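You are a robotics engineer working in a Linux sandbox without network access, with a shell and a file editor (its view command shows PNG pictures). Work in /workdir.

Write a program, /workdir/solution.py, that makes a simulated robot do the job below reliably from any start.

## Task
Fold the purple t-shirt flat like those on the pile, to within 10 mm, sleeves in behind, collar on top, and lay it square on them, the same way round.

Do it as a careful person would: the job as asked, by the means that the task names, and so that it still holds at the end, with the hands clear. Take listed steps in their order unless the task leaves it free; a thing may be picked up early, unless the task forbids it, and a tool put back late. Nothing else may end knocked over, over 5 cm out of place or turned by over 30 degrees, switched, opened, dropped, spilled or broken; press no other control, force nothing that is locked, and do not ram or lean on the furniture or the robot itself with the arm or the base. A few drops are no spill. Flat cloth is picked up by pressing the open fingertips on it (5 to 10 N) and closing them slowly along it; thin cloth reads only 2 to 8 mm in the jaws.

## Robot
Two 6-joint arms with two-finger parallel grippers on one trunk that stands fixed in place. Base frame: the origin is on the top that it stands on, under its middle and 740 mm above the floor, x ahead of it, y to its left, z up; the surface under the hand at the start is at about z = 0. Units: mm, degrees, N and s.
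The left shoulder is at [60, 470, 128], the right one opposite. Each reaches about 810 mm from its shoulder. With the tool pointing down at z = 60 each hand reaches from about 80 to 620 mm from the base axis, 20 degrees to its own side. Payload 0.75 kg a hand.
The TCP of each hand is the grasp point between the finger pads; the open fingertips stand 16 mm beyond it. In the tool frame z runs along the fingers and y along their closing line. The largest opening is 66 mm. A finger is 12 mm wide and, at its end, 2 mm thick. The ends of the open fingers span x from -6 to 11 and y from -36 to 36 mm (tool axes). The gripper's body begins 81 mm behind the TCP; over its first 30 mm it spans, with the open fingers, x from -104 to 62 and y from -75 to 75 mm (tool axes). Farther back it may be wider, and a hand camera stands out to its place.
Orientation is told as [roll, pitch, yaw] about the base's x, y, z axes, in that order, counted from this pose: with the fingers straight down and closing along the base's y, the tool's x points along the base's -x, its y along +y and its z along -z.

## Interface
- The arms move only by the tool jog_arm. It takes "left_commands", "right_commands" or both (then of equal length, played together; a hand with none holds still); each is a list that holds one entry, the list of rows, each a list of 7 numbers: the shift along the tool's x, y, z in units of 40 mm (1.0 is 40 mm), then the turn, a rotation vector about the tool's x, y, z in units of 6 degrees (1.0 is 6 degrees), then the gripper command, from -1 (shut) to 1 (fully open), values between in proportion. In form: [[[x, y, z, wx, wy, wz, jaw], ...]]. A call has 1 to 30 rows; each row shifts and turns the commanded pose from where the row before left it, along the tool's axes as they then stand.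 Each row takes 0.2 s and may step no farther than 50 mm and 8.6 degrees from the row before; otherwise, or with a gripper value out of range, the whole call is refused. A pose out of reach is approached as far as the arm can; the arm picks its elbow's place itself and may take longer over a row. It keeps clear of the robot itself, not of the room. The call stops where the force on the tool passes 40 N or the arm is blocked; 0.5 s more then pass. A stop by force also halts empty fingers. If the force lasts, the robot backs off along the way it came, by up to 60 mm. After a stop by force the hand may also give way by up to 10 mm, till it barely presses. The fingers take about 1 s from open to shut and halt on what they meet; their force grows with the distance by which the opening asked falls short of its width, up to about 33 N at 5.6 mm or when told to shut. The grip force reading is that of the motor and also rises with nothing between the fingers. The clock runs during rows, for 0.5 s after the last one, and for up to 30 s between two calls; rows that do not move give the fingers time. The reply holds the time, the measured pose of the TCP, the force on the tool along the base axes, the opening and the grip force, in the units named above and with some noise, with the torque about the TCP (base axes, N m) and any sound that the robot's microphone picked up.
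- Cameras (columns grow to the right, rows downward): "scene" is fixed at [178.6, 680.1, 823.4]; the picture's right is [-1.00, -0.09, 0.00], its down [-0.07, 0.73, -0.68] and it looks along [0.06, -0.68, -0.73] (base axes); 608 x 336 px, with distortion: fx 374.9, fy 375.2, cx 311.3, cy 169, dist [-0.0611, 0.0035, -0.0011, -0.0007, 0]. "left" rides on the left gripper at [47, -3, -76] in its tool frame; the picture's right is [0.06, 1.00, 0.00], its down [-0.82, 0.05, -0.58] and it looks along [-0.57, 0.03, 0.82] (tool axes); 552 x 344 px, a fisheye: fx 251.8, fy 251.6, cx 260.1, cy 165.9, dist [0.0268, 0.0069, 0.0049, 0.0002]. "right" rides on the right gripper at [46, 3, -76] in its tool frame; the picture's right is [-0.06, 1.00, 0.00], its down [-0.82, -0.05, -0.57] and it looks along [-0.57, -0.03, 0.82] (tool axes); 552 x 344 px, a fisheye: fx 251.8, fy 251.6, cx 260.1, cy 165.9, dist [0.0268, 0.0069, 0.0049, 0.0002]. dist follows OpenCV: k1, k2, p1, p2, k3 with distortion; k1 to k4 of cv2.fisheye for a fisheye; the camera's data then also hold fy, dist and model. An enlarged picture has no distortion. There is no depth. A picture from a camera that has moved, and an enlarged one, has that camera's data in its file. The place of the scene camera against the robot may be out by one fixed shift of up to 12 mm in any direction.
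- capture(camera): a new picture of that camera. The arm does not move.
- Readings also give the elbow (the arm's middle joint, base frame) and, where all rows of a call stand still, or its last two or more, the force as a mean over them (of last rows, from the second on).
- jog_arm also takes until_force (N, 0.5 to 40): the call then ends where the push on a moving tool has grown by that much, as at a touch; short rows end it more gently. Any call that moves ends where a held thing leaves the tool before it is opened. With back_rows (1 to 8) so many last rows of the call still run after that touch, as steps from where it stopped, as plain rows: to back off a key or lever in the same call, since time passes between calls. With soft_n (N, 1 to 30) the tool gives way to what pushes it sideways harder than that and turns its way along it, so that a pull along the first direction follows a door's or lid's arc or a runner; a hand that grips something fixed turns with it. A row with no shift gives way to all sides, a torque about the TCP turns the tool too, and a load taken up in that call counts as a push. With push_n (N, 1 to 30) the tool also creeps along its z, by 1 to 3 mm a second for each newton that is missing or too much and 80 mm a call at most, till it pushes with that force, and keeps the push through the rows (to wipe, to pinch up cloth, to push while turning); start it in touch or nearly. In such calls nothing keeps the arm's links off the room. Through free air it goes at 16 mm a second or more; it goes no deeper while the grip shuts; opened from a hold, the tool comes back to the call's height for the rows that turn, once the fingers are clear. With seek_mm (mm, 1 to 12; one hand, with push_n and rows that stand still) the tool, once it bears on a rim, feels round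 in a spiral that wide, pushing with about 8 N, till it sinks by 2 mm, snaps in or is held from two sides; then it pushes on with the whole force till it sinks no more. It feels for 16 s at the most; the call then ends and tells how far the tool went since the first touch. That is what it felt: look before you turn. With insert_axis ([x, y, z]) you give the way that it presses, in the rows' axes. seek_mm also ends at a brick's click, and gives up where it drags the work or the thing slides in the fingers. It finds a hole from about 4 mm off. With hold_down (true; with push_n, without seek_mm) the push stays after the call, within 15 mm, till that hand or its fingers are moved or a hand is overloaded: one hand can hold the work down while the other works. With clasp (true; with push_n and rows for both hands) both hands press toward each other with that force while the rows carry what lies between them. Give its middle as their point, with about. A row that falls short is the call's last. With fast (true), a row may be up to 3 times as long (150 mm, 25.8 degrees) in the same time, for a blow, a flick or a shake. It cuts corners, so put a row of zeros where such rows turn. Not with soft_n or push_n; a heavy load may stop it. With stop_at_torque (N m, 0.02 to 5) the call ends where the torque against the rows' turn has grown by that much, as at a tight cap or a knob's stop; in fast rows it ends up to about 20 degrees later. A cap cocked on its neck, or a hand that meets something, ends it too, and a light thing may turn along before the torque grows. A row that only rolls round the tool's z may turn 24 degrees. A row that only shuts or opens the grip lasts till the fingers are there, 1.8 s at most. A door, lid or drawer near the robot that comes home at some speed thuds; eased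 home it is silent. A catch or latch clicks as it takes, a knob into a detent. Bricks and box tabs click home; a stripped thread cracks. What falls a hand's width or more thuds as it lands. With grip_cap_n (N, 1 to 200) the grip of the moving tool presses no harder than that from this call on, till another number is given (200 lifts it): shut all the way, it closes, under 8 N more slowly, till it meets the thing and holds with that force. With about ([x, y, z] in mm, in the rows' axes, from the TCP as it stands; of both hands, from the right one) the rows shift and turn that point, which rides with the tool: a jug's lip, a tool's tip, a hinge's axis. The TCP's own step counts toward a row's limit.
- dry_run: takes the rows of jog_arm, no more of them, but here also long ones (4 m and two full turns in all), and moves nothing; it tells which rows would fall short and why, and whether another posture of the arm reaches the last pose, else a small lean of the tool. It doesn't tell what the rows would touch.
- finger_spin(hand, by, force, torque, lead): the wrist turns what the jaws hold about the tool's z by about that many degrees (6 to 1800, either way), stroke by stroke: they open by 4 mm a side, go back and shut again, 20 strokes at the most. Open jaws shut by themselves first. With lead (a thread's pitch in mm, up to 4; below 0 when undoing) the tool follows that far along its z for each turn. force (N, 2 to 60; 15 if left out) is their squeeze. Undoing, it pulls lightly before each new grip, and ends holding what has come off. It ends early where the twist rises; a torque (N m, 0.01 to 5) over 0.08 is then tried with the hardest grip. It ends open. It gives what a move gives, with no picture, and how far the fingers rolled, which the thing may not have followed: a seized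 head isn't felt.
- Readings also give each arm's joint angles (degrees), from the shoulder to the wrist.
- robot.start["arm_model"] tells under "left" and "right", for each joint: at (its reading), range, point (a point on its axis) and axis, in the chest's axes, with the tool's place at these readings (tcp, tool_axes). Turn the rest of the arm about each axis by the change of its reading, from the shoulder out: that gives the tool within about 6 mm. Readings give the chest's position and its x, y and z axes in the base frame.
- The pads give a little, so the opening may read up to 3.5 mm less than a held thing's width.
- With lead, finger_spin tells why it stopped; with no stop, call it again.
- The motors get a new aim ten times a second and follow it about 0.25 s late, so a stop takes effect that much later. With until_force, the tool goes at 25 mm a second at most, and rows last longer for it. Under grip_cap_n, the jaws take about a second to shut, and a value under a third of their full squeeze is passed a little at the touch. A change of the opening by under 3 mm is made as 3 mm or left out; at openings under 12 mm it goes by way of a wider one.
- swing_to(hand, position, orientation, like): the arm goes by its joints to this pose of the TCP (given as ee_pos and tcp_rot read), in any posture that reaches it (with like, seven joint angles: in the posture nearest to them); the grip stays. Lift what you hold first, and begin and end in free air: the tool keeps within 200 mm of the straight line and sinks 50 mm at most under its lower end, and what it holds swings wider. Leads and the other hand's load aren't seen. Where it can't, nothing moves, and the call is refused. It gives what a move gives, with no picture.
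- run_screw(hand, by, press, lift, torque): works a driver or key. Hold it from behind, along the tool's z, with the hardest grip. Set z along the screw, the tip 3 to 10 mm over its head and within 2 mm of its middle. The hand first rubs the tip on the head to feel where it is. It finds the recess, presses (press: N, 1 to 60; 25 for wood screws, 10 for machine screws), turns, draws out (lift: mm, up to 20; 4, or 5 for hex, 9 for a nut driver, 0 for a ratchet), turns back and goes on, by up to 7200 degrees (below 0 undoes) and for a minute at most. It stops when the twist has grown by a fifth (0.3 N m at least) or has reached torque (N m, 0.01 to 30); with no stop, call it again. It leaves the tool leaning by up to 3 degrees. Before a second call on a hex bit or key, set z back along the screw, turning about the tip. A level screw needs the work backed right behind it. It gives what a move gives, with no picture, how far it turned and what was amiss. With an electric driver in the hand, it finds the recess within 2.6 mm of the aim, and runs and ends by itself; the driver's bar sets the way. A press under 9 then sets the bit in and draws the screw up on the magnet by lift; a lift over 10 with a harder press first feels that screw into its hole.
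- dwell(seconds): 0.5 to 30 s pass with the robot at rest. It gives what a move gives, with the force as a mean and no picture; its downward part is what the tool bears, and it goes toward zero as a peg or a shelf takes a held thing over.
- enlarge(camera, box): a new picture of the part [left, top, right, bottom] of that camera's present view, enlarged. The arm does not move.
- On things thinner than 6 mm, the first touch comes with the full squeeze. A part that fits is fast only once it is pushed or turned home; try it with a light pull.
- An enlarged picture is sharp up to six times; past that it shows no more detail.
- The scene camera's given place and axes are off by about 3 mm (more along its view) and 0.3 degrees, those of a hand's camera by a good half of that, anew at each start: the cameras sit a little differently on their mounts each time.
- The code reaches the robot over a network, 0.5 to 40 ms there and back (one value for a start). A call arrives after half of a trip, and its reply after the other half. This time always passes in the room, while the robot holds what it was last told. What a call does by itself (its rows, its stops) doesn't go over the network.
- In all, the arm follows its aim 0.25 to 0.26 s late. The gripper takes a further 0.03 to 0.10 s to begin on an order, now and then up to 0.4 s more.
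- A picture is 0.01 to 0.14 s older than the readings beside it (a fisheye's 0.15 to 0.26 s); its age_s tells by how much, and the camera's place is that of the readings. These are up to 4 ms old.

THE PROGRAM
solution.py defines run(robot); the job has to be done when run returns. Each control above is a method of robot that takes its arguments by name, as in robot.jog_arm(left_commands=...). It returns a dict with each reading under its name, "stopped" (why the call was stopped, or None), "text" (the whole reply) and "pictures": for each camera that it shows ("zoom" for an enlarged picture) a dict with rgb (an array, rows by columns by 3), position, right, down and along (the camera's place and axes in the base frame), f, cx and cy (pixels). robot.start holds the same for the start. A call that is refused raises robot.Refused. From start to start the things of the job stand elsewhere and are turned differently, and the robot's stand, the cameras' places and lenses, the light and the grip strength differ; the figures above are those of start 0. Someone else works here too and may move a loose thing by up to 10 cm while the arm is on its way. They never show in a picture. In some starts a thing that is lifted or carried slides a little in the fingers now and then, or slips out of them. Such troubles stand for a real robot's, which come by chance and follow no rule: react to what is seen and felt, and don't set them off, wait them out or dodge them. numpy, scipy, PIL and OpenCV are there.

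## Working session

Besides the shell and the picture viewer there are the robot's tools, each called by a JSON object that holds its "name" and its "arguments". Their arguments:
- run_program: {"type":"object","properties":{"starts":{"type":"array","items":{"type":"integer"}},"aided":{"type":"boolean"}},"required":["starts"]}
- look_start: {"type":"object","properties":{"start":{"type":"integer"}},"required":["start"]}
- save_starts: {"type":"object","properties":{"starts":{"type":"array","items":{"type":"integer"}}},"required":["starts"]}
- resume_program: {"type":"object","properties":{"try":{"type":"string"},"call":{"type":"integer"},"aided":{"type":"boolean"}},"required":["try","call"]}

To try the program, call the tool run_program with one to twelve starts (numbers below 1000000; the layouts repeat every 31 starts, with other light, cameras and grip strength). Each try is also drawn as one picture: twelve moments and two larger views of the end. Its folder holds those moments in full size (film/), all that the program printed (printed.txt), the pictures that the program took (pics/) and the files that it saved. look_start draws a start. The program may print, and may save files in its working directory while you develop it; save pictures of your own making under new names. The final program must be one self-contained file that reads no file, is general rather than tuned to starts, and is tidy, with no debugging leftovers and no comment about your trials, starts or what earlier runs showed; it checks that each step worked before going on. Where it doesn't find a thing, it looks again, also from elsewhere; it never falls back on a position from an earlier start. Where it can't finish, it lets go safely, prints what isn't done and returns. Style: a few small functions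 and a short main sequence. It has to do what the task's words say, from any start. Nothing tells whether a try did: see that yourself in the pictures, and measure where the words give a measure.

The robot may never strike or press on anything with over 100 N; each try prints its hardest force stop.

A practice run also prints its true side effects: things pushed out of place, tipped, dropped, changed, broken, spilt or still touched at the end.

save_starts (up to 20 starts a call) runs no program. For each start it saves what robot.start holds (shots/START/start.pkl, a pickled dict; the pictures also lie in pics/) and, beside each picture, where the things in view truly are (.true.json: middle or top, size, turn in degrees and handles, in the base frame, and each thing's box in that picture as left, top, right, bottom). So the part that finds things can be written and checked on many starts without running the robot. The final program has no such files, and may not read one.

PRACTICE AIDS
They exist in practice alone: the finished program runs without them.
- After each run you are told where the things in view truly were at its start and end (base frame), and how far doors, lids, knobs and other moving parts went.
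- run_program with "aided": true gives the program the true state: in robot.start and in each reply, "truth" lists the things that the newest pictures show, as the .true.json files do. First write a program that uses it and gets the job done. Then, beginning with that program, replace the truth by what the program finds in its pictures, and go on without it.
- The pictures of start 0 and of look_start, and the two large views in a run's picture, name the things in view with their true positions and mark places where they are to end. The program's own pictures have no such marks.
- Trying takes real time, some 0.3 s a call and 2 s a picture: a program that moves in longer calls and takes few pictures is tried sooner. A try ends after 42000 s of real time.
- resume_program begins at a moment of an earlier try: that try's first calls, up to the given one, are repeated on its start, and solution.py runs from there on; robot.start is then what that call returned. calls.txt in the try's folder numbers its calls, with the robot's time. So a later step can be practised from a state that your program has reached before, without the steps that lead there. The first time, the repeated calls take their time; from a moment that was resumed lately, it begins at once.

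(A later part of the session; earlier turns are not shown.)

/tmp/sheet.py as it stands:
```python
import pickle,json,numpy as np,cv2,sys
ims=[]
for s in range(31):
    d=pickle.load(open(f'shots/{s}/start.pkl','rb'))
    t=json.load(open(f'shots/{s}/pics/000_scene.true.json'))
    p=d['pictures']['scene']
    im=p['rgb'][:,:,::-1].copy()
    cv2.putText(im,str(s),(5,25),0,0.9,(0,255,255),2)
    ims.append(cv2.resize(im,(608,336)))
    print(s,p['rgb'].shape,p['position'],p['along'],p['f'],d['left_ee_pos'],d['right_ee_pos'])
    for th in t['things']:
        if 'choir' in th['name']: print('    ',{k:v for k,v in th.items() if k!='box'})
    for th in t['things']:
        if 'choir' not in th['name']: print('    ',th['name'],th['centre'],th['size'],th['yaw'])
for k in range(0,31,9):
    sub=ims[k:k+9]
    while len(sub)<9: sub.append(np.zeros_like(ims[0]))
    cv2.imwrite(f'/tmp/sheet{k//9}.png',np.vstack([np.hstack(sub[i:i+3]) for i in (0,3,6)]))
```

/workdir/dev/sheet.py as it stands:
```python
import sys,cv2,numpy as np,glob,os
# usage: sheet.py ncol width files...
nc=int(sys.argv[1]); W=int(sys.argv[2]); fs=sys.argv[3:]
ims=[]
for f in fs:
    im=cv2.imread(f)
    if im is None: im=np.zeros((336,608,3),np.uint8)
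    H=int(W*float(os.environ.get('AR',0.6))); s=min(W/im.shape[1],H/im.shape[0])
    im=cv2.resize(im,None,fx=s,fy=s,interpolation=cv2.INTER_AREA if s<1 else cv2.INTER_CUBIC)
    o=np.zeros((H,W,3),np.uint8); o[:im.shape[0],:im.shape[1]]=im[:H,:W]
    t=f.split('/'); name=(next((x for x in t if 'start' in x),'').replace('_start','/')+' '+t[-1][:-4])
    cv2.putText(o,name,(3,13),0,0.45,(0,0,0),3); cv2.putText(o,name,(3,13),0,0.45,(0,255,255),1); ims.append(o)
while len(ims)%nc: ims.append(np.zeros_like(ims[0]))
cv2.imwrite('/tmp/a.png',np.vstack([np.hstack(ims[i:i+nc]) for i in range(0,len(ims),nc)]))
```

```bash
cd /workdir/src; cat hands.py; cat dbg.py; cat build.sh
```

```text
# ---------------------------------------------------------------- handling cloth

@dataclass
class Move:
    """One hand pinches at `grip`, closing along the bearing `line`, and follows `path`.

    The rows of the path are x, y, z and the turn about the upright. With `anchored`, one finger
    stays at `grip` and the other comes to it from along `line`.
    """
    grip: np.ndarray
    line: float
    path: np.ndarray
    opening: float = 42
    anchored: bool = True
    slack: float = 0.3
    lean: tuple = (0, 0)
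    level: float = 0


def spaced(path):
    """The path without its first point, cut into short steps; its fourth column is an angle."""
    path = np.array(path, float)
    counts = np.ceil(norm(np.diff(path[:, :4], axis=0) * [1, 1, 1, 4]) / 70 + 1e-6).astype(int)
    return np.concatenate([np.linspace(a, b, n + 1)[1:] for a, b, n in zip(path, path[1:], counts)])


class Hands:
    """Pinches cloth, carries it and lets it go."""
    PINCHES = grid(range(-60, 61, 6), range(-42, 49, 3), (-8, 0, 8))
    CARRIES = grid((-60, -25, 0, 25, 60), range(-104, 105, 8), range(-104, 105, 8))

    def __init__(self, arms):
        self.arms, self.heading = arms, {}

    def pinch_pose(self, hand, move, heading, partner):
        """The best heading near `heading` and its tool axes for this pinch, and what they cost."""
        turn, tilt, cant = self.PINCHES.T
        axes = hand_axes(heading + turn, tilt[:, None] * toward(heading + turn) + cant[:, None] * toward(heading + turn + 90))
        cost = abs(turn) / move.slack + 0.7 * abs(tilt) + 3 * abs(cant)
        middle = move.grip + move.anchored * move.opening / 2 * toward(move.line)
        cost += 1000 * (move.level < self.arms.pile_top / 2 and self.arms.over_pile(middle, move.opening / 2 + 10))
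        for point in (at_height(move.grip, move.level - 7), at_height(middle, move.level + 35)):
            joints, strain = self.arms.strain(hand, point, axes, None if partner is None else point + partner)
            cost += 20 * strain + np.maximum(0, 45 - joints[:, 2]) + 0.03 * abs(joints[:, 5])
        best = cost.argmin()
        return heading + turn[best], axes[best], cost[best]

    def trail(self, hand, joints, heading, path, lean=(0, 0), partners=None):
        """Joint angles along a path, as upright (or at last as leaning) as the arm allows, and their cost."""
        turn, tilt = self.CARRIES[:, 0], self.CARRIES[:, 1:]
        trail, total = [joints], 0
        for index, point in enumerate(path):
            axes = hand_axes(heading + point[3] + turn, tilt)
            options, strain = self.arms.strain(hand, point[:3], axes, None if partners is None else partners[index, :3])
            cost = norm(tilt - np.multiply(lean, (index + 1) / len(path))) + 2 * abs(turn) + 20 * strain
            cost += np.maximum(0, 45 - options[:, 2])
            best = np.argmin(cost + 0.004 * ((options - trail[-1]) ** 2).sum(1))
            total += cost[best] / len(path) + 20 * strain[best] + 0.0004 * ((options[best] - trail[-1]) ** 2).sum()
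            trail.append(options[best])
        return trail[1:], total

    def prepare(self, moves):
        """For each hand the pinch (middle, tool axes), the path's joint angles and its first heading; and the cost of all."""
        plans, total = {}, 0
        for hand, move in moves.items():
            other = next((moves[h] for h in moves if h != hand), None)
            options = []
            for side in (-90, 90):
                heading, axes, cost = self.pinch_pose(hand, move, move.line + side, other and at_height(other.grip - move.grip, 0))
                middle = move.grip + move.anchored * move.opening / 2 * toward(heading - side)
                trail, more = self.trail(hand, inverse(hand, at_height(move.grip, move.level), axes), move.line + side,
                                         move.path, move.lean, other and other.path)
                options.append((cost + more, middle, axes, trail, move.line + side))
            cost, *plans[hand] = min(options, key=lambda option: option[0])
            total += cost
        return plans, total

    def touch(self, choices):
        """Sets the open fingertips on the cloth for the cheapest of these sets of moves {hand: Move}.

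        Gives those moves, their plans, and for each hand a function from a place to joint angles that press there.
        """
        (plans, cost), moves = min(((self.prepare(moves), moves) for moves in choices), key=lambda option: option[0][1])
        print("touch", round(cost), {h: (m.grip.round(), round(m.line), np.round(m.path[-1]), plans[h][2][-1].round()) for h, m in moves.items()})  # DBG
        if cost > 900:
            raise Trouble("the cloth is out of reach")
        arms = self.arms
        pose = lambda hand, xy, z: inverse(hand, at_height(xy, z), plans[hand][1])
        hover = {h: pose(h, plans[h][0], moves[h].level + 35) for h in moves}
        centre = np.mean([move.grip for move in moves.values()], 0)
        apart = {h: 60 * (moves[h].grip - centre) / (1 + norm(moves[h].grip - centre)) for h in moves}
        arms.plan(arms.others_away({h: [self.shifted(h, hover[h], [*apart[h], 110])] for h in moves}),
                  {h: moves[h].opening for h in moves})
        arms.plan({h: [self.shifted(h, hover[h], [0, 0, 50])] for h in moves})
        arms.plan({h: [hover[h]] for h in moves}, step=30)
        arms.play()
        lag = {h: arms.command[h] - arms.read(h) for h in moves}
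        arms.plan({h: [pose(h, plans[h][0], moves[h].level + 3) + lag[h]] for h in moves}, step=12)
        try:
            arms.play()
        except Trouble as trouble:
            print("The cloth is thick here:", trouble)
        print("lag", {h: (arms.tip(h) - at_height(plans[h][0], moves[h].level + 3)).round(1) for h in moves})  # DBG
        depth = {h: max(moves[h].level, arms.tip(h)[2] - 6) - norm(moves[h].grip - SHOULDER[h][:2]) / 70 for h in moves}
        return moves, plans, lambda hand, xy, ease=0: pose(hand, xy, depth[hand] + ease) + lag[hand]

    def pinch(self, *choices):
        """Takes hold for the cheapest of these sets of moves {hand: Move}; gives it and its joint paths."""
        arms = self.arms
        moves, plans, pressing = self.touch(choices)
        arms.plan({h: [pressing(h, plans[h][0])] for h in moves})
        anchored = any(move.anchored for move in moves.values())
        arms.plan({h: [pressing(h, moves[h].grip)] for h in moves}, dict.fromkeys(moves, 0), rows=6 if anchored else 1)
        arms.plan(rows=1)
        try:
            arms.play()
        except Trouble as trouble:
            print("The cloth is thick here:", trouble)
            arms.plan(opening=dict.fromkeys(moves, 0))
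            arms.play()
        snap("pinch", *moves)  # DBG
        arms.holding |= set(moves)
        self.heading |= {h: plans[h][3] for h in moves}
        self.check()
        return moves, {h: plans[h][2] for h in moves}

    def carry(self, *choices):
        """Makes the cheapest of these sets of moves {hand: Move}; gives the one that it made."""
        moves, trails = self.pinch(*choices)
        self.run(trails, {h: moves[h].path for h in moves})
        return moves

    def follow(self, paths, step=48, lean=(0, 0)):
        """Carries what is held on along these paths {hand: rows of x, y, z, turn}."""
        partner = lambda hand: next((paths[h] for h in paths if h != hand), None)
        self.run({h: self.trail(h, self.arms.aim(h), self.heading[h], paths[h], lean, partner(h))[0] for h in paths}, paths, step)

    def run(self, trails, paths, step=48):
        self.heading |= {h: self.heading[h] + paths[h][-1][3] for h in paths}
        self.arms.plan(trails, step=step)
        self.arms.play()
        self.check()

    def check(self):
        if not all(self.arms.holds(hand) for hand in self.arms.holding):
            raise Trouble("the cloth is not in the jaws")

    def shifted(self, hand, joints, shift):
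        """Joint angles with the fingertips shifted, leaning otherwise only where the arm needs it."""
        tip, axes = forward(hand, joints)
        same, strain = self.arms.strain(hand, tip + shift, axes[None])
        if strain[0] == 0:
            return same[0]
        lean = np.degrees(np.arccos(min(1, -axes[2, 2]))) * toward(bearing(axes[:, 2]))
        heading = bearing((hand_axes(0, lean).T @ axes)[:, 1] * [-1, 1, 1]) - 90
        return self.trail(hand, joints, heading, [np.append(tip + shift, 0)], lean)[0][0]

    def release(self, direction, stroke=0, exact=False):
        """Opens the jaws toward that bearing, strokes the cloth flat by that much and rises."""
        arms = self.arms
        hands, arms.holding = sorted(arms.holding), set()
        snap("held", *hands)  # DBG
        if exact:
            arms.plan({h: [arms.aim(h) + arms.command[h] - arms.read(h)] for h in hands}, rows=2)
        for shift, rows in ((13, 3), (1 + stroke, 1)):
            arms.plan({h: [self.shifted(h, arms.aim(h), at_height(shift * toward(direction), 0))] for h in hands},
                      dict.fromkeys(hands, 30), step=20, rows=rows)
        self.rise(hands)

    def rise(self, hands):
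        for height in (45, 80):
            self.arms.plan({h: [self.shifted(h, self.arms.aim(h), [0, 0, height])] for h in hands})
        self.arms.play()

# ================================================================ development only
import sys as _sys, os as _os, time as _time, pickle as _pickle, traceback as _tb
np.set_printoptions(precision=1, suppress=True, linewidth=200)
class Spy:
    def __init__(s, robot):
        s.robot, s.start, s.Refused = robot, robot.start, robot.Refused
        s.n, s.t, s.truth, s.charts, s.arms = 0, robot.start['time'], robot.start.get('truth'), 0, None
    def thing(s, name):
        c = [t for t in s.truth or [] if name in t['name']]
        return max(c, key=lambda t: t['centre'][2]) if c else None
    def __getattr__(s, name):
        def call(**k):
            t = _time.time(); r = getattr(s.robot, name)(**k); s.n += 1
            if r.get('truth'):
                new = {x['name'] for x in r['truth']}
                s.truth = r['truth'] + [x for x in s.truth or [] if x['name'] not in new]
            if name == 'jog_arm':
                who = '<'.join(f.name for f in _tb.extract_stack()[-3:-7:-1] if f.name not in ('run', 'job'))
                msg = f"#{s.n} {who} t={r['time']:.1f} dt={r['time']-s.t:.1f} real={_time.time()-t:.0f}"
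                for h in HANDS:
                    if h + '_commands' in k:
                        msg += f" | {h[0]} p={np.round(r[h+'_ee_pos']).astype(int).tolist()} F={np.round(r[h+'_wrist_force']).astype(int).tolist()} gap={r[h+'_finger_gap']}"
                extra = [l for l in r['text'].split('\n') if not l.startswith(('left_', 'right_', 'time', 'chest', 'stops so far', 'left joints', 'right joints'))]
                print(msg, *extra, flush=True); s.t = r['time']
            return r
        return call
SPY = None
def show(chart, name, marks=(), lines=()):
    SPY.charts += 1
    name = f'{SPY.charts:02d}_{name}'
    sh = SPY.thing('choir')
    _pickle.dump(dict(corner=chart.corner, rgb=chart.rgb, seen=chart.seen, truth=sh, pile=SPY.thing('folded'), call=SPY.n,
                      marks=[np.array(m) for m in marks], lines=[np.array(l) for l in lines]), open(f'c{name}.pkl', 'wb'))
    print(f'== chart {name} after call {SPY.n}', {k: np.round(v, 2).tolist() for k, v in (sh or {}).items() if k in ('own_corners', 'neck', 'lies_open', 'top_z', 'centre')}, flush=True)
def start_no(): return int(_os.getcwd().split('start')[-1].split('_')[0])
def run(robot):
    global SPY
    out = _sys.stdout; _sys.stdout = open('log.txt', 'w', buffering=1); SPY = Spy(robot); print(_time.ctime())
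    try: job(SPY)
    except Exception: _tb.print_exc(file=_sys.stdout)
    print('END', _time.ctime()); _sys.stdout = out
def save(j):
    d = {k: v for k, v in j.__dict__.items() if k not in ('arms', 'eyes', 'hands')}
    a = {k: v for k, v in j.arms.__dict__.items() if k not in ('robot', 'reply')}
    conv = lambda x: {k: (('F', v.origin, v.angle) if isinstance(v, Frame) else v) for k, v in x.items()}
    _pickle.dump((conv(d), conv(a), j.eyes.mount), open(f's{SPY.n}.state', 'wb'))
def restore(j, path):
    d, a, j.eyes.mount = _pickle.load(open(path, 'rb'))
    conv = lambda x: {k: (Frame(*v[1:]) if isinstance(v, tuple) and v[0] == 'F' else v) for k, v in x.items()}
    j.__dict__.update(conv(d)); j.arms.__dict__.update(conv(a))
def snap(tag, *cams):
    for c in cams:
        SPY.capture(camera=c); print(f'   snap {tag} {c} {SPY.n}')
def side_views(j, middle, level, tag):
    hand = 'right' if middle[1] < 0 else 'left'; rng = np.random.default_rng(1); place, turn = j.eyes.mount[hand]; n = 6000
    target = np.append(middle, level); az = rng.uniform(0, 360, n)
    cam = target + at_height(toward(az) * rng.uniform(230, 300, n)[:, None], rng.uniform(60, 130, n)); sight = target - cam
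    axes = rot("ZYZ", bearing(sight), np.degrees(np.arccos(sight[:, 2] / norm(sight))), rng.uniform(-180, 180, n)) @ rot("X", np.full(n, -24.0)) @ turn.T
    tips = cam - axes @ place; q, cost = j.arms.strain(hand, tips, axes, room=30)
    ok = (cost == 0) & (tips[:, 2] > level + 45) & (q[:, 2] > 38) & (q[:, 2] < 150) & ((axes @ turn)[:, 2, 1] < -0.7)
    if not ok.any(): return
    q, az = q[ok], az[ok]; first = np.argmin(abs(q[:, 3]) + abs(q[:, 5])); second = np.argmax(np.minimum(abs(wrap(az - az[first])), 80) - 0.1 * abs(q[:, 3]))
    for k in (first, second):
        up = j.hands.shifted(hand, q[k], [0, 0, 130])
        try:
            j.arms.plan(j.arms.others_away({hand: [up]}), {hand: OPEN}); j.arms.plan({hand: [q[k]]}); j.arms.plan(rows=2); j.arms.play()
            snap(tag, hand); j.arms.plan({hand: [up]})
        except Exception as e: print('side view', e)
    j.arms.play()
#!/bin/bash
cd /workdir/src; cat core.py "$@" dbg.py > /workdir/solution.py
```

```bash
cd /workdir/src; cat job4.py
```

```text
# ---------------------------------------------------------------- the job

ROPE_LAID = np.array([[255, 0], [150, 280], [-150, 280], [-255, 0]])
ROPE_X = 345


def rectangle(points, angle):
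    """The frame at the middle of the points' bounding box along `angle`, and that box's size."""
    local = Frame(np.zeros(2), angle).local(points)
    low, high = np.percentile(local, [0.3, 99.7], axis=0)
    return Frame(Frame(np.zeros(2), angle).world((low + high) / 2), angle), high - low + CELL


def abreast(way):
    """Both hands' paths from waypoints of x, y and z of their middle, the bearing to the left one and their distance."""
    rows = spaced(way)
    return {h: np.column_stack([rows[:, :2] + SIDE[h] * rows[:, 4:] / 2 * toward(rows[:, 3]), rows[:, 2], rows[:, 3] - way[0][3]])
            for h in HANDS}


def waypoint(frame, v, z, width):
    """Hands abreast across a garment's frame, whichever way it points."""
    return np.array([*frame.world([0, v]), z, 90 + wrap(frame.angle, 180), width])


def lifted(grips, height):
    """The waypoint of hands that hold these two points at that height."""
    span = grips["left"] - grips["right"]
    return np.array([*(grips["left"] - span / 2), height, bearing(span), norm(span)])


class Job:
    def __init__(self, robot):
        self.arms = Arms(robot)
        self.eyes, self.hands = Eyes(self.arms), Hands(self.arms)

    # ------------------------------------------------------------ looking

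    def find_pile(self):
        pictures = []
        for hand in HANDS:
            half = grid(np.linspace(0, 520, 7), SIDE[hand] * np.linspace(0, 460, 6))
            pictures += self.eyes.cover(hand, at_height(half, 0), (450, 620))
        note = self.eyes.chart(pictures, (-300, -600), (700, 600), 50).note()
        if note is None:
            raise Trouble("the pile is not in view")
        self.measure_pile(self.eyes.calibrate(np.append(note, 50)))

    def pile_chart(self, middle, height):
        hand = "right" if middle[1] < 0 else "left"
        pictures = self.eyes.cover(hand, at_height(middle + grid([-130, 0, 130], [-130, 0, 130]), height), (330, 460))
        return lambda z: self.eyes.chart(pictures, middle - 220, middle + 220, z)

    def measure_pile(self, mark):
        for _ in range(4):
            chart_at = self.pile_chart(mark[:2], mark[2])
            marks, chart = chart_at(mark[2]).marks(), chart_at(mark[2] - 7)
            if marks is not None:
                break
        else:
            raise Trouble("the print on the pile is not in view")
        labels, _ = ndimage.label(ndimage.binary_opening(chart.cloth, iterations=4))
        angle = bearing(marks[1] - marks[2])
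        angle += 90 * np.sign(wrap(bearing(marks[0] - marks[1:].mean(0)) - angle))
        frame, size = rectangle(chart.xy[labels == chart.at(labels, marks[:1])[0]], angle)
        self.arms.pile, self.arms.pile_size = Frame(frame.world([0, 5]), angle), size + [8, 12]
        self.arms.pile_top = mark[2] + 3
        print("pile", self.arms.pile, self.arms.pile_size, mark, SPY.thing("folded"))  # DBG
        show(chart, "pile", marks, [self.arms.pile.world(self.arms.pile_size / 2 * [[1, 1], [1, -1], [-1, -1], [-1, 1]])])  # DBG

    def site(self, outline, x, y, angle):
        """The frame at x, y or farther left in which that outline lies clear of the pile."""
        frames = [Frame(np.array([x, left], float), angle) for left in range(y, 300, 5)]
        return min(frames, key=lambda frame: self.arms.over_pile(frame.world(trace(outline, 10)[0]), 20).sum())

    def choose_bench(self):
        self.bench, self.rope_site = self.site(PATTERN, 505, 95, 160), self.site(ROPE_LAID, 445, 145, 180)
        corners = self.arms.pile.world(self.arms.pile_size / 2 * grid((-1, 1), (-1, 1)))
        self.rope_start = max(-20, (corners[:, 1] + 70 - np.maximum(0, 260 - corners[:, 0])).max())
        print("bench", self.bench, self.rope_site, self.rope_start)  # DBG

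    def look(self, points, name="", height=3, before=None):
        """The shirt, looked for round `points` and from there on as far as it goes."""
        pictures = []
        for _ in range(3):
            pictures += self.eyes.cover("left", at_height(points, 0), (430, 600), most=3)
            chart = self.eyes.chart(pictures, (-100, -350), (720, 800), height)
            shirt = Shirt(chart, before)
            points = shirt.edge + 16 * toward(shirt.normals)
            points = points[(chart.at(chart.seen, points) == 0) & ~self.arms.over_pile(points, 60)]
            if len(points) < 3:
                break
        show(chart, name, lines=[shirt.place(OUTLINE)])  # DBG
        print("shirt", len(pictures), shirt.place([0, 0]), "angle %.0f shear %.0f" % (shirt.course([0, 0], [0, 425]), shear(shirt)), "area", shirt.area, "neck %.2f sh %.2f %.2f hem %.2f sides %.2f %.2f all %.2f" % (shirt.fit(NECK), shirt.fit(SHOULDERS, -1), shirt.fit(SHOULDERS, 1), shirt.fit(HEM), shirt.fit(SIDES, -1), shirt.fit(SIDES, 1), shirt.fits.mean()), "sleeves %.2f %.2f" % (shirt.fit(SLEEVES, -1), shirt.fit(SLEEVES, 1)), shirt.face_up())  # DBG
        save(self)  # DBG
        return shirt

    def look_bench(self, name="", before=None):
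        return self.look(self.bench.world(grid(np.linspace(-230, 230, 7), np.linspace(-20, 450, 6))), name, before=before)

    def look_round(self, name):
        return self.look(grid(np.linspace(130, 570, 6), self.rope_start + np.linspace(-40, 600, 7)), name)

    # ------------------------------------------------------------ unfolding

    def tip(self, shirt, score, inset=22):
        """A pinch just inside the point of the edge with the best score, and the bearing from it inward."""
        end = shirt.edge[np.argmax(score)]
        inward = bearing(shirt.points[norm(shirt.points - end) < 45].mean(0) - end)
        return end + inset * toward(inward), inward

    def drag_out(self, grip, line, length, travel):
        """The left hand hangs the shirt from one point and drags it out along the table."""
        start = [ROPE_X, self.rope_start]
        self.rope_end = np.add(start, [0, travel])
        path = spaced([[*grip, 0, 0], [*grip, 170, 0], [*start, length + 80, 0], [*start, length + 20, 0], [*self.rope_end, 25, 0]])
        self.hands.carry({"left": Move(grip, line, path, opening=60, anchored=False, slack=2)})

    def loosen(self, shirt):
        """Draws the heap out, so that a corner trails behind."""
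        self.drag_out(*self.tip(shirt, shirt.edge @ toward(70 + 50 * self.steps.count("loosen")), 35), 400, 510)
        self.hands.release(90)
        return self.look_round("loosen")

    def stretch(self, start, hang, widest):
        """Both hands go from the waypoint `start` to `hang`, and apart till the cloth is taut; gives their distance."""
        width = min(start[4], widest)
        self.hands.follow(abreast([start, start + [0, 0, 120, 0, 0], [*hang[:4], width]]))
        while width < widest:
            way = [[*hang[:4], w] for w in (width, min(width + 30, widest))]
            self.hands.follow(abreast(way), step=12)
            width, reached = way[1][4], norm(self.arms.tip("left") - self.arms.tip("right"))
            print("stretch", width, reached)  # DBG
            if reached < width - 13:
                return reached + 8
        return width

    def lay(self, start, hang, widest, frame, way, stroke, lean=0):
        """Both hands hang up what they hold, stretch it and lay it down along the frame's (v, z) waypoints."""
        width = self.stretch(start, hang, widest)
        snap("hang", "scene")  # DBG
        direction = frame.angle + 180 * (way[-1][0] < way[0][0])
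        self.hands.follow(abreast([[*hang[:4], width]] + [waypoint(frame, v, z, width) for v, z in way]), 42, -lean * toward(direction))
        snap("laid", "scene")  # DBG
        self.hands.release(direction, stroke)

    def lay_by_corners(self, shirt):
        """Hangs the shirt by a corner, takes the corner that trails as well and lays out what hangs between them."""
        if self.steps[-2] == "loosen":
            score = norm(shirt.edge - self.rope_end)
        else:
            score = -cKDTree(shirt.points).query_ball_point(shirt.edge, 50, return_length=True)
            score = score + (-0.6 if shirt.face_up() else 0.3) * shirt.edge[:, 1]
        grip, inward = self.tip(shirt, score)
        self.drag_out(grip, inward + 90, 505, 530)
        around = grid(ROPE_X + np.linspace(-110, 110, 4), self.rope_start + np.linspace(0, 260, 4))
        pictures = self.eyes.cover("right", at_height(around, 0), (330, 520), most=3)
        rope = Shirt(self.eyes.chart(pictures, (100, -200), (600, 480), 5))
        show(rope.chart, "rope")  # DBG
        grip, inward = self.tip(rope, norm(rope.edge - self.rope_end))
        start, hang = lifted({"left": self.rope_end, "right": grip}, 20), waypoint(self.rope_site, 245, 340, 480)
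        self.hands.pinch({"right": Move(grip, inward + 90, abreast([start, hang])["right"], opening=60, anchored=False, slack=2)})
        self.lay(start, hang, 520, self.rope_site, ((300, 300), (45, 55), (20, 12)), 0)
        return self.look_round("corners")

    def pair(self, shirt, points):
        """These two points, at u < 0 and u > 0, for the two hands; None if the shirt would end face up that way."""
        collar_near = points[1][1] > points[0][1]
        if (shirt.face_up() or shirt.fits.mean() > 0.8) and shirt.face_up() == collar_near:
            return None
        return dict(zip(HANDS, points[::-1] if collar_near else points))

    def shoulder_grips(self, shirt):
        distance, near = shirt.tree.query(shirt.place([[-V["su"], 443 - 0.4 * V["su"]], [V["su"], 443 - 0.4 * V["su"]]]))
        if shirt.fit(NECK) > 0.55 and shirt.fit(SHOULDERS) > 0.55 and distance.max() < 35 and shirt.area > 60000:
            return self.pair(shirt, shirt.edge[near] - 30 * toward(shirt.course([0, 300], [0, 425])))

    def hem_grips(self, shirt):
        if shirt.fit(HEM) > 0.6 and min(shirt.fit(SIDES, s) for s in (-1, 1)) > 0.5 and shirt.area > 70000:
            hem = OUTLINE[HEM & shirt.fits, 0]
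            return self.pair(shirt, shirt.place([[hem.min() + 10, 28], [hem.max() - 10, 28]]))

    def take(self, grips, line, hang, slack):
        start = lifted(grips, 0)
        paths = abreast([start, hang])
        self.hands.pinch({h: Move(grips[h], line, paths[h], slack=slack) for h in HANDS})
        return start

    def lay_by_shoulders(self, shirt):
        end = 413 - 0.4 * V["su"]
        hang = waypoint(Frame(self.bench.world([0, -42]), self.bench.angle + 5), 0, end + 85, 2 * V["su"])
        start = self.take(self.shoulder_grips(shirt), shirt.course([0, 300], [0, 425]), hang, 0.7)
        way = ((-30, end + 12), (45, end - 30), (130, end - 83), (200, end - 150), (end - 55, 95), (end - 13, 40), (end, 12))
        self.lay(start, hang, 2 * V["su"] + 40, self.bench, way, 15, V["slean"])
        return self.look_bench("shoulders")

    def lay_by_hem(self, shirt):
        hang = waypoint(self.bench, 320, 495, 290)
        start = self.take(self.hem_grips(shirt), shirt.course([0, 100], [0, 0]), hang, 0.5)
        self.lay(start, hang, start[4] + 14, self.bench, ((470, 455), (53, 55), (28, 12)), 25)
        return self.look_bench("hem")

    def is_flat(self, shirt, sleeves=0.55):
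        parts = [shirt.fit(HEM), shirt.fit(NECK), shirt.fit(SIDES, -1), shirt.fit(SIDES, 1)]
        askew = abs(wrap(shirt.course([0, 0], [0, 425]) - self.bench.angle))
        again = self.steps[-3:].count("lay_by_shoulders")
        return (min(parts) > 0.7 and min(shirt.fit(SLEEVES, s) for s in (-1, 1)) >= sleeves and not shirt.face_up()
                and askew < 12 and abs(shear(shirt)) < 2 + 2 * again and norm(shirt.place([0, 0]) - self.bench.origin) < 45)

    def next_step(self, shirt):
        if not self.steps:
            return self.loosen
        if self.steps[-1] != "loosen":
            if self.shoulder_grips(shirt) and self.steps[-3:] != ["lay_by_shoulders"] * 3:
                return self.lay_by_shoulders
            if self.hem_grips(shirt) and not {"lay_by_hem", "lay_by_shoulders"} & set(self.steps[-2:]):
                return self.lay_by_hem
            if shirt.area < 45000 or self.steps[-3:] == ["lay_by_corners"] * 3:
                return self.loosen
        return self.lay_by_corners

    def unfold(self):
        shirt, self.steps = self.look(grid(np.linspace(50, 350, 4), np.linspace(0, 350, 4)), "heap"), []
        while not self.is_flat(shirt):
            if len(self.steps) >= V["steps"] and self.is_flat(shirt, 0):  # DBG
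                break  # DBG
            if len(self.steps) >= V["steps"] + 2:
                raise Trouble("the shirt did not come flat")
            step = self.next_step(shirt)
            self.steps.append(step.__name__)
            try:
                shirt = step(shirt)
            except (Trouble, self.arms.robot.Refused) as trouble:
                print("TROUBLE", trouble)
                self.recover()
                shirt = self.look_round("failed")
        return shirt

    def recover(self):
        """Lays down what is held, clear of the pile, lets go and raises both hands."""
        arms = self.arms
        arms.queue, arms.holding = [], set()
        for hand in sorted(HANDS, key=arms.holds):
            try:
                if arms.opening[hand] == 0 and arms.holds(hand) and arms.tip(hand)[2] > 70:
                    path = spaced([[*arms.tip(hand), 0], [ROPE_X, 150, max(250, arms.tip(hand)[2]), 0], [ROPE_X, 200 + 200 * (hand == "left"), 40, 0]])
                    self.hands.follow({hand: path})
                arms.plan({hand: [self.hands.shifted(hand, arms.aim(hand), [0, 0, 12])]}, {hand: OPEN}, rows=3)
                arms.plan({hand: [self.hands.shifted(hand, arms.aim(hand), [0, 30 * SIDE[hand], max(5, 170 - arms.tip(hand)[2])])]})
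                arms.plan({hand: arms.others_away({})[hand]})
                arms.play()
            except (Trouble, arms.robot.Refused) as trouble:
                print("TROUBLE 2", trouble)

    # ------------------------------------------------------------ folding

    def arc(self, grip, target, line, top=0.85, end=9, lean=0, turn=0, beyond=0, **how):
        """The move that turns the cloth at `grip` over to `target`, going `beyond` it on the way."""
        part, way = np.linspace(0, 1, 7)[1:], toward(bearing(target - grip))
        span, end = norm(target - grip) + beyond, end + 0.26 * lean
        xy = grip + way * span * (0.5 * part + 0.25 - 0.25 * np.cos(np.pi * part))[:, None]
        path = np.column_stack([xy, top * span / 2 * np.sin(np.pi * part) + (end + 16 * (beyond > 0)) * part, turn * part])
        if beyond:
            path = np.vstack([path, [*(target + 8 * way), end + 10, turn], [*target, end, turn]])
        return Move(grip, line, path, lean=-lean * way, **how)

    def flip(self, moves, stroke):
        move = next(iter(self.hands.carry(moves).values()))
        self.hands.release(bearing(move.path[-1, :2] - move.grip), stroke, exact=True)

    def seen_again(self, shirt, name):
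        shirt = self.look_bench(name, shirt)
        print("profile", [[round(side * shirt.covered(side * np.arange(270), [v])[-1, 0]) for v in (20, 80, 150, 215, 280, 340, 385)] for side in (-1, 1)])  # DBG
        return shirt

    def fold_sleeve(self, shirt, side):
        slant = V["slant"][side > 0]
        out = toward(-slant) * [side, 1]
        edge = shirt.edge[shirt.tree.query(shirt.place([side * 222, 283]))[1]]
        line = shirt.course([0, 290], [0, 290] + 100 * out)
        inside = [side * 222, 283] - V["cuff"] * out
        target = shirt.place([side * 2 * 96 - inside[0], inside[1] + V["along"]])
        self.flip({"left": self.arc(edge - V["cuff"] * toward(line), target, line, 0.8, 12, V["lean"], 2 * side * slant, opening=V["cuff"] + 14)}, 5)
        return self.seen_again(shirt, "sleeve")

    def fold_corner(self, shirt, side):
        places = shirt.covered(side * np.arange(60, 190, 2), np.arange(-30, 90, 2))
        corner = places[np.argmax(places @ [side, -0.8])]
        fold, beyond = V["corner"][side > 0]
        if side * corner[0] < 108:
            return shirt
        grip, target = shirt.place(corner + [-24 * side, 22]), shirt.place([side * (2 * fold - 133), 24])
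        self.flip({"left": self.arc(grip, target, shirt.course([0, 20], [side * 100, 20]), 1, 9, V["lean"], 0, beyond, opening=38)}, 3)
        return self.seen_again(shirt, "corner")

    def fold_half(self, shirt):
        left, right = shirt.covered(np.arange(-130, 131), [35])[[-1, 0], 0]
        half, moves = max(40, (left - right) / 2 - 20), {}
        for hand in HANDS:
            u = (left + right) / 2 + SIDE[hand] * half
            end = shirt.covered([u], np.arange(-30, 100))[0, 1]
            moves[hand] = self.arc(shirt.place([u, end + 30]), shirt.place([SIDE[hand] * (half + 4), V["hem"] - end - 30]), shirt.course([0, 100], [0, 0]),
                                   V["top"], 22, V["lean"], opening=44, slack=0.5, level=2)
        self.flip(moves, 8)
        return self.look(shirt.place(grid([-130, 0, 130], [170, 320, 470])), "half", 8, shirt)

    def transfer(self, shirt):
        frame, size = rectangle(shirt.points, shirt.course([0, 215], [0, 425]))
        print("package", frame, size)  # DBG
        self.measure_pile(np.append(self.arms.pile.origin, self.arms.pile_top - 3))
        pile, top, inset, how = self.arms.pile, self.arms.pile_top, V["inset"], V["transfer"]
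        local, width, sense = frame.local(shirt.points), {"two": 140, "one": 0, "loop": 130}[how], 1 if how == "loop" else -1
        end = np.mean([(sense * local[abs(local[:, 0] - u * width / 2) < 8, 1]).max() for u in (-1, 1)]) - inset
        length = size[1] / 2 + end
        way = [(-25, length + 35), (-18, length + 8), (30, length - 22), (95, length - 68), (length - 45, 72), (length - 15, 34), (length, 16)]
        paths = abreast([waypoint(frame, sense * end, 0, width), waypoint(frame, sense * 35, length - 45, width), waypoint(frame, 0, length + top + 35, width)]
                        + [waypoint(pile, sense * (along - size[1] / 2), top + z, width + 6 * (width > 0)) for along, z in way])
        direction = pile.angle + 90 - 90 * sense
        self.hands.carry({h: Move(frame.world([SIDE[h] * width / 2, sense * end]), frame.angle + 90 - 90 * sense, paths[h], opening=inset + 18, slack=0.5, level=5,
                                  lean=-V["tlean"] * toward(direction)) for h in (HANDS if width else ["right"])})
        snap("laid", "scene")  # DBG
        self.hands.release(direction, 12, exact=True)
        self.show_end("end")

    def show_end(self, name):
        pile, top = self.arms.pile, self.arms.pile_top
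        show(self.pile_chart(pile.origin, top)(top + 10), name, lines=[pile.world(self.arms.pile_size / 2 * [[1, 1], [1, -1], [-1, -1], [-1, 1]])])  # DBG
        save(self)  # DBG
        side_views(self, pile.origin, top + 10, "side")  # DBG


def shear(shirt):
    return wrap(shirt.course([0, 0], [0, 425]) - shirt.course([-100, 220], [100, 220]) - 90)


STARTS = [0, 1, 9, 12, 20, 27, 6, 14, 24, 26, 28, 30]
V = {}


def job(robot):
    k = STARTS.index(start_no()) if start_no() in STARTS else 0
    how = ["two", "one", "loop", "two", "two", "one"][k % 6]
    deep, back = (64, 0), (86, 75)
    V.update(steps=5, su=[150, 170][k % 2], slean=[0, 20][k // 6], lean=[28, 45][(k // 2) % 2], slant=[(32, 0), (0, 32)][(k // 3) % 2], cuff=26, along=-5,
             corner=[(deep, deep), (deep, deep), (back, back), (back, back), ((74, 0), (74, 0)), (back, back)][k % 6], hem=424, top=[0.8, 0.95][k // 6],
             transfer=how, inset=36 if how == "loop" else 30, tlean=[30, 0][(k // 4) % 2])
    print(V)
    j = Job(robot)
    j.find_pile()
    j.choose_bench()
    shirt = j.unfold()
    for step, *what in ((j.fold_sleeve, -1), (j.fold_corner, -1), (j.fold_sleeve, 1), (j.fold_corner, 1), (j.fold_half,), (j.transfer,)):
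        for attempt in range(2):
            try:
                shirt = step(shirt, *what)
                break
            except (Trouble, robot.Refused) as trouble:
                print("TROUBLE", trouble)
                j.recover()
                shirt = j.look_bench("failed", shirt)
    j.arms.plan(j.arms.others_away({}))
    j.arms.play()
```

```bash
cd /workdir; ls; ls dev 2>/dev/null; cat dev/charts.py dev/snaps.py dev/folds.py; ls runs | tail -15; ls runs/011_start20
```

```text
dev
pics
runs
shots
solution.py
src
start0
__pycache__
cal2.py
cal3.py
calib0.py
calib1.py
charts.py
e1.py
e2.py
folds.py
lib.py
m1.py
maps.py
mock.py
offl.py
sheet.py
sim.py
sites.py
snaps.py
st1.py
t1.py
t2.py
t3.py
t4.py
truth.pkl
"""charts.py RUN scale ncol [x0,x1,y0,y1] start:pattern ...  -> /tmp/a.png (x up, y left)"""
import sys,glob,pickle,numpy as np,cv2,os,re
run=sys.argv[1]; sc=float(sys.argv[2]); nc=int(sys.argv[3]); win=sys.argv[4]; ims=[]
for a in sys.argv[5:]:
    s,pat=(a.split(':')+['*'])[:2]; r=run
    if '/' in s: r,s=s.split('/')
    d=f'/workdir/runs/{r}_start{s}' if r!='m' else f'/tmp/m_start{s}'
    fs=[f for f in sorted(glob.glob(d+'/c[0-9]*.pkl')) if pat=='*' or re.search(pat,os.path.basename(f)[1:-4])]
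    if os.environ.get('LAST'): fs=fs[-int(os.environ['LAST']):]
    for f in fs:
        c=pickle.load(open(f,'rb')); H,W=c['seen'].shape; cell=c.get('cell',2.)
        if win=='all': x0,y0=c['corner']; x1,y1=x0+H*cell,y0+W*cell
        elif win[0]=='c':
            R=float(win[1:]); m=np.concatenate([np.reshape(l,(-1,2)) for l in c['lines']]) if c['lines'] else np.array([c['corner']+np.array([H,W])*cell/2]); m=(m.min(0)+m.max(0))/2; x0,x1,y0,y1=m[0]-R,m[0]+R,m[1]-R,m[1]+R
        else: x0,x1,y0,y1=map(float,win.split(','))
        h,w=int((x1-x0)*sc),int((y1-y0)*sc)
        M=np.float32([[-1/sc/cell,0,(y1-c['corner'][1])/cell],[0,-1/sc/cell,(x1-c['corner'][0])/cell]])
        src=c['rgb'][:,:,::-1]
        if sc*cell<0.8: src=cv2.GaussianBlur(src,(0,0),0.35/(sc*cell))
        im=cv2.warpAffine(src,M,(w,h),flags=cv2.WARP_INVERSE_MAP|cv2.INTER_LINEAR)
        g=float(os.environ.get('GAM',0.8)); im=(255*(im/255.)**g).astype(np.uint8)
        px=lambda p:np.c_[(y1-np.atleast_2d(p)[:,1])*sc,(x1-np.atleast_2d(p)[:,0])*sc].round().astype(np.int32)
        if not os.environ.get('NOL'):
            for l in c['lines']: cv2.polylines(im,[px(l)],True,(0,200,0),1)
        for m in c['marks']: cv2.drawMarker(im,tuple(px(m)[0]),(0,255,255),0,9)
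        if not os.environ.get('NOG'):
            log=open(d+'/log.txt').read().split('== chart '+os.path.basename(f)[1:-4])[1].split('== chart')[0]
            for g in re.findall(r"'(left|right)': \(array\(\[\s*(-?\d+)\.,\s*(-?\d+)\.\]\), (-?\d+)",log):
                p=np.array(g[1:3],float); e=np.array([np.cos(np.radians(float(g[3]))),np.sin(np.radians(float(g[3])))])
                col=(0,255,255) if g[0]=='left' else (255,0,255); cv2.line(im,tuple(px(p)[0]),tuple(px(p+35*e)[0]),col,1); cv2.circle(im,tuple(px(p)[0]),3,col,1)
        t=c['truth']
        if t and not os.environ.get('NOT'):
            for k,p in enumerate(t['own_corners']+[t['neck']]): cv2.circle(im,tuple(px(p)[0]),2,[(0,0,255),(0,128,255),(255,255,0),(0,255,0),(255,255,255)][k],-1)
        if c['pile'] and os.environ.get('PILE'):
            p=c['pile']; a=np.radians(p['yaw']); R=np.array([[np.cos(a),np.sin(a)],[-np.sin(a),np.cos(a)]])
            cv2.polylines(im,[px(np.array([[1,1],[1,-1],[-1,-1],[-1,1]])*[94.5,114.5]@R+p['centre'][:2])],True,(0,0,255),1)
        n=f"{s} {os.path.basename(f)[1:-4]}"+(f" z{t['top_z']:.0f}" if t else '')
        cv2.putText(im,n,(2,11),0,0.4,(0,0,0),3); cv2.putText(im,n,(2,11),0,0.4,(0,255,255),1); ims.append(im)
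    if os.environ.get('ROW'):
        while len(ims)%nc: ims.append(np.zeros_like(ims[0]))
h=max(i.shape[0] for i in ims); w=max(i.shape[1] for i in ims)
ims=[np.pad(i,((0,h-i.shape[0]+1),(0,w-i.shape[1]+1),(0,0))) for i in ims]
while len(ims)%nc: ims.append(np.zeros_like(ims[0]))
cv2.imwrite(os.environ.get('OUT','/tmp/a.png'),np.vstack([np.hstack(ims[i:i+nc]) for i in range(0,len(ims),nc)]))
"""snaps.py RUN ncol W start:chartregex[:cam[:tag]] ... : snaps taken after that chart"""
import sys,re,glob,os
run,nc,W=sys.argv[1:4]; out=[]
for a in sys.argv[4:]:
    s,pat,cam,tag=(a.split(':')+['.','.'])[:4]; r=run
    if '/' in s: r,s=s.split('/')
    d=f'/workdir/runs/{r}_start{s}'; files=sorted(f for f in glob.glob(d+'/pics/*.png') if '000_' not in f)
    log=open(d+'/log.txt').read(); jogs={int(x) for x in re.findall(r'^#(\d+) ',log,re.M)}
    caps=[n for n in range(1,2000) if n not in jogs]
    for part in log.split('== chart ')[1:]:
        if re.search(pat,part.split()[0]):
            out+=[files[caps.index(int(n))] for t,c,n in re.findall(r'snap (\w+) (\w+) (\d+)',part) if re.search(cam,c) and re.search(tag,t)]
os.system(f'python /workdir/dev/sheet.py {nc} {W} '+' '.join(out))
"""folds.py RUN scale ncol start:flatregex:regex ... -> /tmp/a.png ; charts in the frame of the flat fit (collar up), prints side profiles"""
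import sys,glob,pickle,numpy as np,cv2,os,re
src=open('/workdir/src/core.py').read(); exec(src)
run=sys.argv[1]; sc=float(sys.argv[2]); nc=int(sys.argv[3]); ims=[]
U=float(os.environ.get('U',255)); V0,V1=map(float,os.environ.get('VR','-35,465').split(','))
def load(f):
    c=pickle.load(open(f,'rb')); return c,Chart(c['corner'],c['rgb'],c['seen'])
for a in sys.argv[4:]:
    s,*pat=a.split(':'); r=run
    if '/' in s: r,s=s.split('/')
    d=f'/workdir/runs/{r}_start{s}' if r!='m' else f'/tmp/m_start{s}'
    fs=sorted(glob.glob(d+'/c[0-9]*.pkl')); nm=lambda f:os.path.basename(f)[1:-4]
    k=[i for i,f in enumerate(fs) if re.search(pat[0] if pat and pat[0] else 'shoulders|hem|flat',nm(f))]
    if not k: continue
    k=k[-1]; flat=Shirt(load(fs[k])[1])
    fr=Frame(flat.place([0,0]),flat.course([0,0],[0,425]))
    for f in fs[k:]:
        if len(pat)>1 and not re.search(pat[1],nm(f)): continue
        if re.search('end|pat|pile',nm(f)): continue
        c,ch=load(f)
        uv=np.stack(np.meshgrid(np.arange(-U,U,1/sc),np.arange(V1,V0,-1/sc)),-1)
        cells=((fr.world(uv)-ch.corner)/CELL).astype(np.float32)
        im=cv2.remap(c['rgb'][:,:,::-1],cells[...,1],cells[...,0],cv2.INTER_LINEAR)
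        im=np.clip((255*(im/255.)**0.8-float(os.environ.get('B',25)))*float(os.environ.get('C',1.35)),0,255).astype(np.uint8)
        px=lambda p:np.c_[(np.atleast_2d(p)[:,0]+U)*sc,(V1-np.atleast_2d(p)[:,1])*sc].round().astype(np.int32)
        for u in (-94.5,94.5):
            for v in range(0,430,20): cv2.circle(im,tuple(px(fr.local(flat.place([u,v])))[0]),1,(0,255,0),-1)
        t=c['truth']
        if t:
            for j,p in enumerate(t['own_corners']+[t['neck']]): cv2.circle(im,tuple(px(fr.local(np.array(p[:2])))[0]),2,[(0,0,255),(0,128,255),(255,255,0),(0,255,0),(255,255,255)][j],-1)
        log=open(d+'/log.txt').read().split('== chart '+nm(f))[1].split('== chart')[0]
        for g in re.findall(r"'(left|right)': \(array\(\[\s*(-?\d+)\.,\s*(-?\d+)\.\]\), (-?\d+), array\(\[\s*(-?\d+)\.,\s*(-?\d+)\.",log):
            col=(0,255,255) if g[0]=='left' else (255,0,255)
            cv2.circle(im,tuple(px(fr.local(np.array(g[1:3],float)))[0]),3,col,1); cv2.drawMarker(im,tuple(px(fr.local(np.array(g[4:6],float)))[0]),col,1,6)
        mask=largest(ndimage.binary_opening(ch.cloth)); ac=np.arange(0,270.)
        prof=[[int(ac[ch.at(mask,flat.place(grid(sd*ac,[v])))>0].max(initial=0)) for v in (20,80,150,215,280,340,385)] for sd in (-1,1)]
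        if not os.environ.get('Q'): print(s,nm(f),*prof,'z',t and t['top_z'])
        n=f"{s} {nm(f)}"+(f" z{t['top_z']:.0f}" if t else '')
        cv2.putText(im,n,(2,11),0,0.4,(0,0,0),3); cv2.putText(im,n,(2,11),0,0.4,(0,255,255),1); ims.append(im)
    if os.environ.get('ROW'):
        while len(ims)%nc: ims.append(np.zeros_like(ims[0]))
ims=[np.pad(i,((0,1),(0,1),(0,0))) for i in ims]
while len(ims)%nc: ims.append(np.zeros_like(ims[0]))
cv2.imwrite(os.environ.get('OUT','/tmp/a.png'),np.vstack([np.hstack(ims[i:i+nc]) for i in range(0,len(ims),nc)]))
010_start7
010_start8
010_start9
011_start0
011_start1
011_start12
011_start14
011_start20
011_start24
011_start26
011_start27
011_start28
011_start30
011_start6
011_start9
c01_pile.pkl
c02_heap.pkl
c03_loosen.pkl
c04_rope.pkl
c05_corners.pkl
c06_shoulders.pkl
c07_sleeve.pkl
c08_corner.pkl
c09_sleeve.pkl
c10_corner.pkl
c11_failed.pkl
c12_half.pkl
c13_pile.pkl
c14_end.pkl
calls.txt
film
film.png
log.txt
pics
printed.txt
s112.state
s123.state
s136.state
s149.state
s161.state
s172.state
s184.state
s202.state
s55.state
s69.state
s95.state
solution.py
```

```bash
cd /workdir/runs; for s in 6 24 28 30; do echo "== $s"; grep -n -B3 -A1 "out of reach" 011_start$s/log.txt | cut -c1-420 | head -24; done
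```

```text
== 6
128-#131 follow<stretch<lay t=240.0 dt=0.9 real=11 | l p=[571, 225, 448] F=[4, -4, 3] gap=2.8 | r p=[497, -70, 425] F=[6, 6, 4] gap=5.1
129-stretch 311.6097798027073 296.8021952997198
130-   snap hang scene 132
131:#133 follow<lay<lay_by_shoulders t=244.5 dt=4.5 real=44 | l p=[234, 351, 41] F=[2, 0, 2] gap=2.8 | r p=[135, 59, 15] F=[1, 1, 5] gap=3.4 left hand out of reach, approached as far as the arm can: row 18 (row 18: the arm would meet the robot's body; short by 12.0 mm and 0.0 degrees)
132:TROUBLE a pose was out of reach
133-#134 recover<unfold t=249.2 dt=4.7 real=62 | l p=[290, 508, 302] F=[-2, -2, -3] gap=65.9
--
182-#178 follow<stretch<lay t=338.0 dt=0.9 real=6 | l p=[571, 220, 438] F=[6, -5, 4] gap=3.5 | r p=[500, -69, 414] F=[6, 7, 5] gap=3.1
183-stretch 308.1224656279823 285.61079086052916
184-   snap hang scene 179
185:#180 follow<lay<lay_by_shoulders t=342.7 dt=4.7 real=38 | l p=[224, 351, 40] F=[0, -1, 2] gap=3.4 | r p=[122, 77, 22] F=[0, -6, 0] gap=3.1 left hand out of reach, approached as far as the arm can: row 19 (row 19: the arm would meet the robot's body; short by 12.0 mm and 0.0 degrees)
186:TROUBLE a pose was out of reach
187-#181 recover<unfold t=347.4 dt=4.7 real=30 | l p=[292, 506, 302] F=[-2, -1, -3] gap=65.8
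--
202-#195 follow<stretch<lay t=376.6 dt=1.0 real=7 | l p=[578, 230, 432] F=[8, -6, 6] gap=2.9 | r p=[500, -80, 423] F=[5, 6, 6] gap=2.8
203-stretch 331.1173411598446 312.61450601044737
204-   snap hang scene 196
205:#197 follow<lay<lay_by_shoulders t=380.9 dt=4.3 real=57 | l p=[225, 357, 37] F=[1, 0, 2] gap=2.8 | r p=[119, 63, 28] F=[-1, 0, 1] gap=2.8 left hand out of reach, approached as far as the arm can: row 18 (row 18: the arm would meet the robot's body; short by 5.0 mm and 1.0 degrees)
206:TROUBLE a pose was out of reach
207-#198 recover<unfold t=385.6 dt=4.7 real=28 | l p=[294, 509, 300] F=[-3, -1, -4] gap=66.0
== 24
95-#105 follow<stretch<lay t=188.8 dt=1.0 real=12 | l p=[570, 215, 445] F=[-4, -2, -3] gap=3.5 | r p=[497, -78, 429] F=[-5, -4, -6] gap=3.5
96-stretch 303.33376516672575 285.43800724706733
97-   snap hang scene 106
98:#107 follow<lay<lay_by_shoulders t=193.4 dt=4.6 real=74 | l p=[229, 345, 38] F=[1, -1, 1] gap=3.5 | r p=[138, 68, 17] F=[0, -9, 1] gap=3.5 left hand out of reach, approached as far as the arm can: row 19 (row 19: the arm would meet the robot's body; short by 6.0 mm and 0.0 degrees)
99:TROUBLE a pose was out of reach
100-#108 recover<unfold t=198.1 dt=4.7 real=74 | l p=[298, 508, 298] F=[-2, -1, -2] gap=65.8
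--
114-#120 follow<stretch<lay t=224.2 dt=1.0 real=12 | l p=[577, 225, 438] F=[1, -3, 2] gap=2.9 | r p=[496, -79, 421] F=[6, 7, 6] gap=2.6
115-stretch 320.03496433175184 297.57225858507223
116-   snap hang scene 121
117:#122 follow<lay<lay_by_shoulders t=228.6 dt=4.4 real=50 | l p=[227, 352, 37] F=[0, 0, 2] gap=2.9 | r p=[120, 65, 26] F=[0, -8, 1] gap=2.6 left hand out of reach, approached as far as the arm can: row 18 (row 18: the arm would meet the robot's body; short by 9.0 mm and 2.0 degrees)
118:TROUBLE a pose was out of reach
119-#123 recover<unfold t=233.6 dt=5.0 real=38 | l p=[297, 507, 298] F=[-3, -1, -4] gap=66.1
--
207-   snap pinch left 194
208-   snap pinch right 195
209-#196 carry<transfer t=376.4 dt=6.7 real=79 | l p=[56, -184, 154] F=[1, -9, 1] gap=2.9 | r p=[46, -325, 177] F=[-3, 1, -2] gap=2.3
210:#197 carry<transfer t=380.6 dt=4.2 real=88 | l p=[90, -184, 146] F=[1, 4, -2] gap=3.2 | r p=[73, -412, 132] F=[1, 6, 13] gap=2.6 right hand out of reach, approached as far as the arm can: row 18 (row 18: the arm would meet the robot's body; short by 3.0 mm and 5.0 degrees) the right upper arm leant on something, up to 15 N
211:TROUBLE a pose was out of reach
212-#198 follow<recover t=383.4 dt=2.8 real=63 | l p=[315, 99, 246] F=[-3, 4, -2] gap=0.0 the right upper arm leant on something, up to 12 N stopped in row 9 (left hand): the held thing left the tool; the commanded pose is now the measured one
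213-TROUBLE 2 stopped in row 9 (left hand): the held thing left the tool; the commanded pose is now the measured one
214-#199 follow<recover t=390.1 dt=6.7 real=78 | r p=[253, -67, 216] F=[-3, -6, -4] gap=2.0 the right upper arm leant on something, up to 4 N
215:#200 follow<recover t=392.7 dt=2.6 real=19 | r p=[363, 110, 234] F=[-5, -18, -1] gap=2.3 right hand out of reach, approached as far as the arm can: row 8 (row 8: the arm would meet the other arm; short by 31.0 mm and 6.0 degrees)
216:TROUBLE 2 a pose was out of reach
== 28
94-#106 follow<stretch<lay t=186.6 dt=1.0 real=10 | l p=[572, 235, 455] F=[2, -3, 4] gap=2.9 | r p=[497, -90, 425] F=[6, 7, 4] gap=2.4
95-stretch 333.427176661252 315.4166744170348
96-   snap hang scene 107
97:#108 follow<lay<lay_by_shoulders t=191.2 dt=4.6 real=53 | l p=[230, 357, 37] F=[1, 0, 2] gap=2.7 | r p=[131, 55, 20] F=[0, -9, 1] gap=2.4 left hand out of reach, approached as far as the arm can: row 19 (row 19: the arm would meet the robot's body; short by 5.0 mm and 1.0 degrees)
98:TROUBLE a pose was out of reach
99-#109 recover<unfold t=196.3 dt=5.1 real=62 | l p=[296, 504, 301] F=[-2, 0, -3] gap=65.8
== 30
130-#131 follow<stretch<lay t=241.5 dt=0.9 real=7 | l p=[578, 258, 443] F=[-2, -1, -2] gap=3.1 | r p=[488, -105, 422] F=[6, 8, 5] gap=2.4
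131-stretch 380 356.8520409971105
132-   snap hang scene 132
133:#133 follow<lay<lay_by_shoulders t=245.7 dt=4.2 real=43 | l p=[245, 375, 37] F=[0, -1, 2] gap=3.0 | r p=[130, 37, 20] F=[0, -7, 0] gap=2.2 left hand out of reach, approached as far as the arm can: row 17 (row 17: the arm would meet the robot's body; short by 7.0 mm and 2.0 degrees)
134:TROUBLE a pose was out of reach
135-#134 recover<unfold t=250.4 dt=4.7 real=35 | l p=[292, 504, 302] F=[-2, 0, -3] gap=65.8
```

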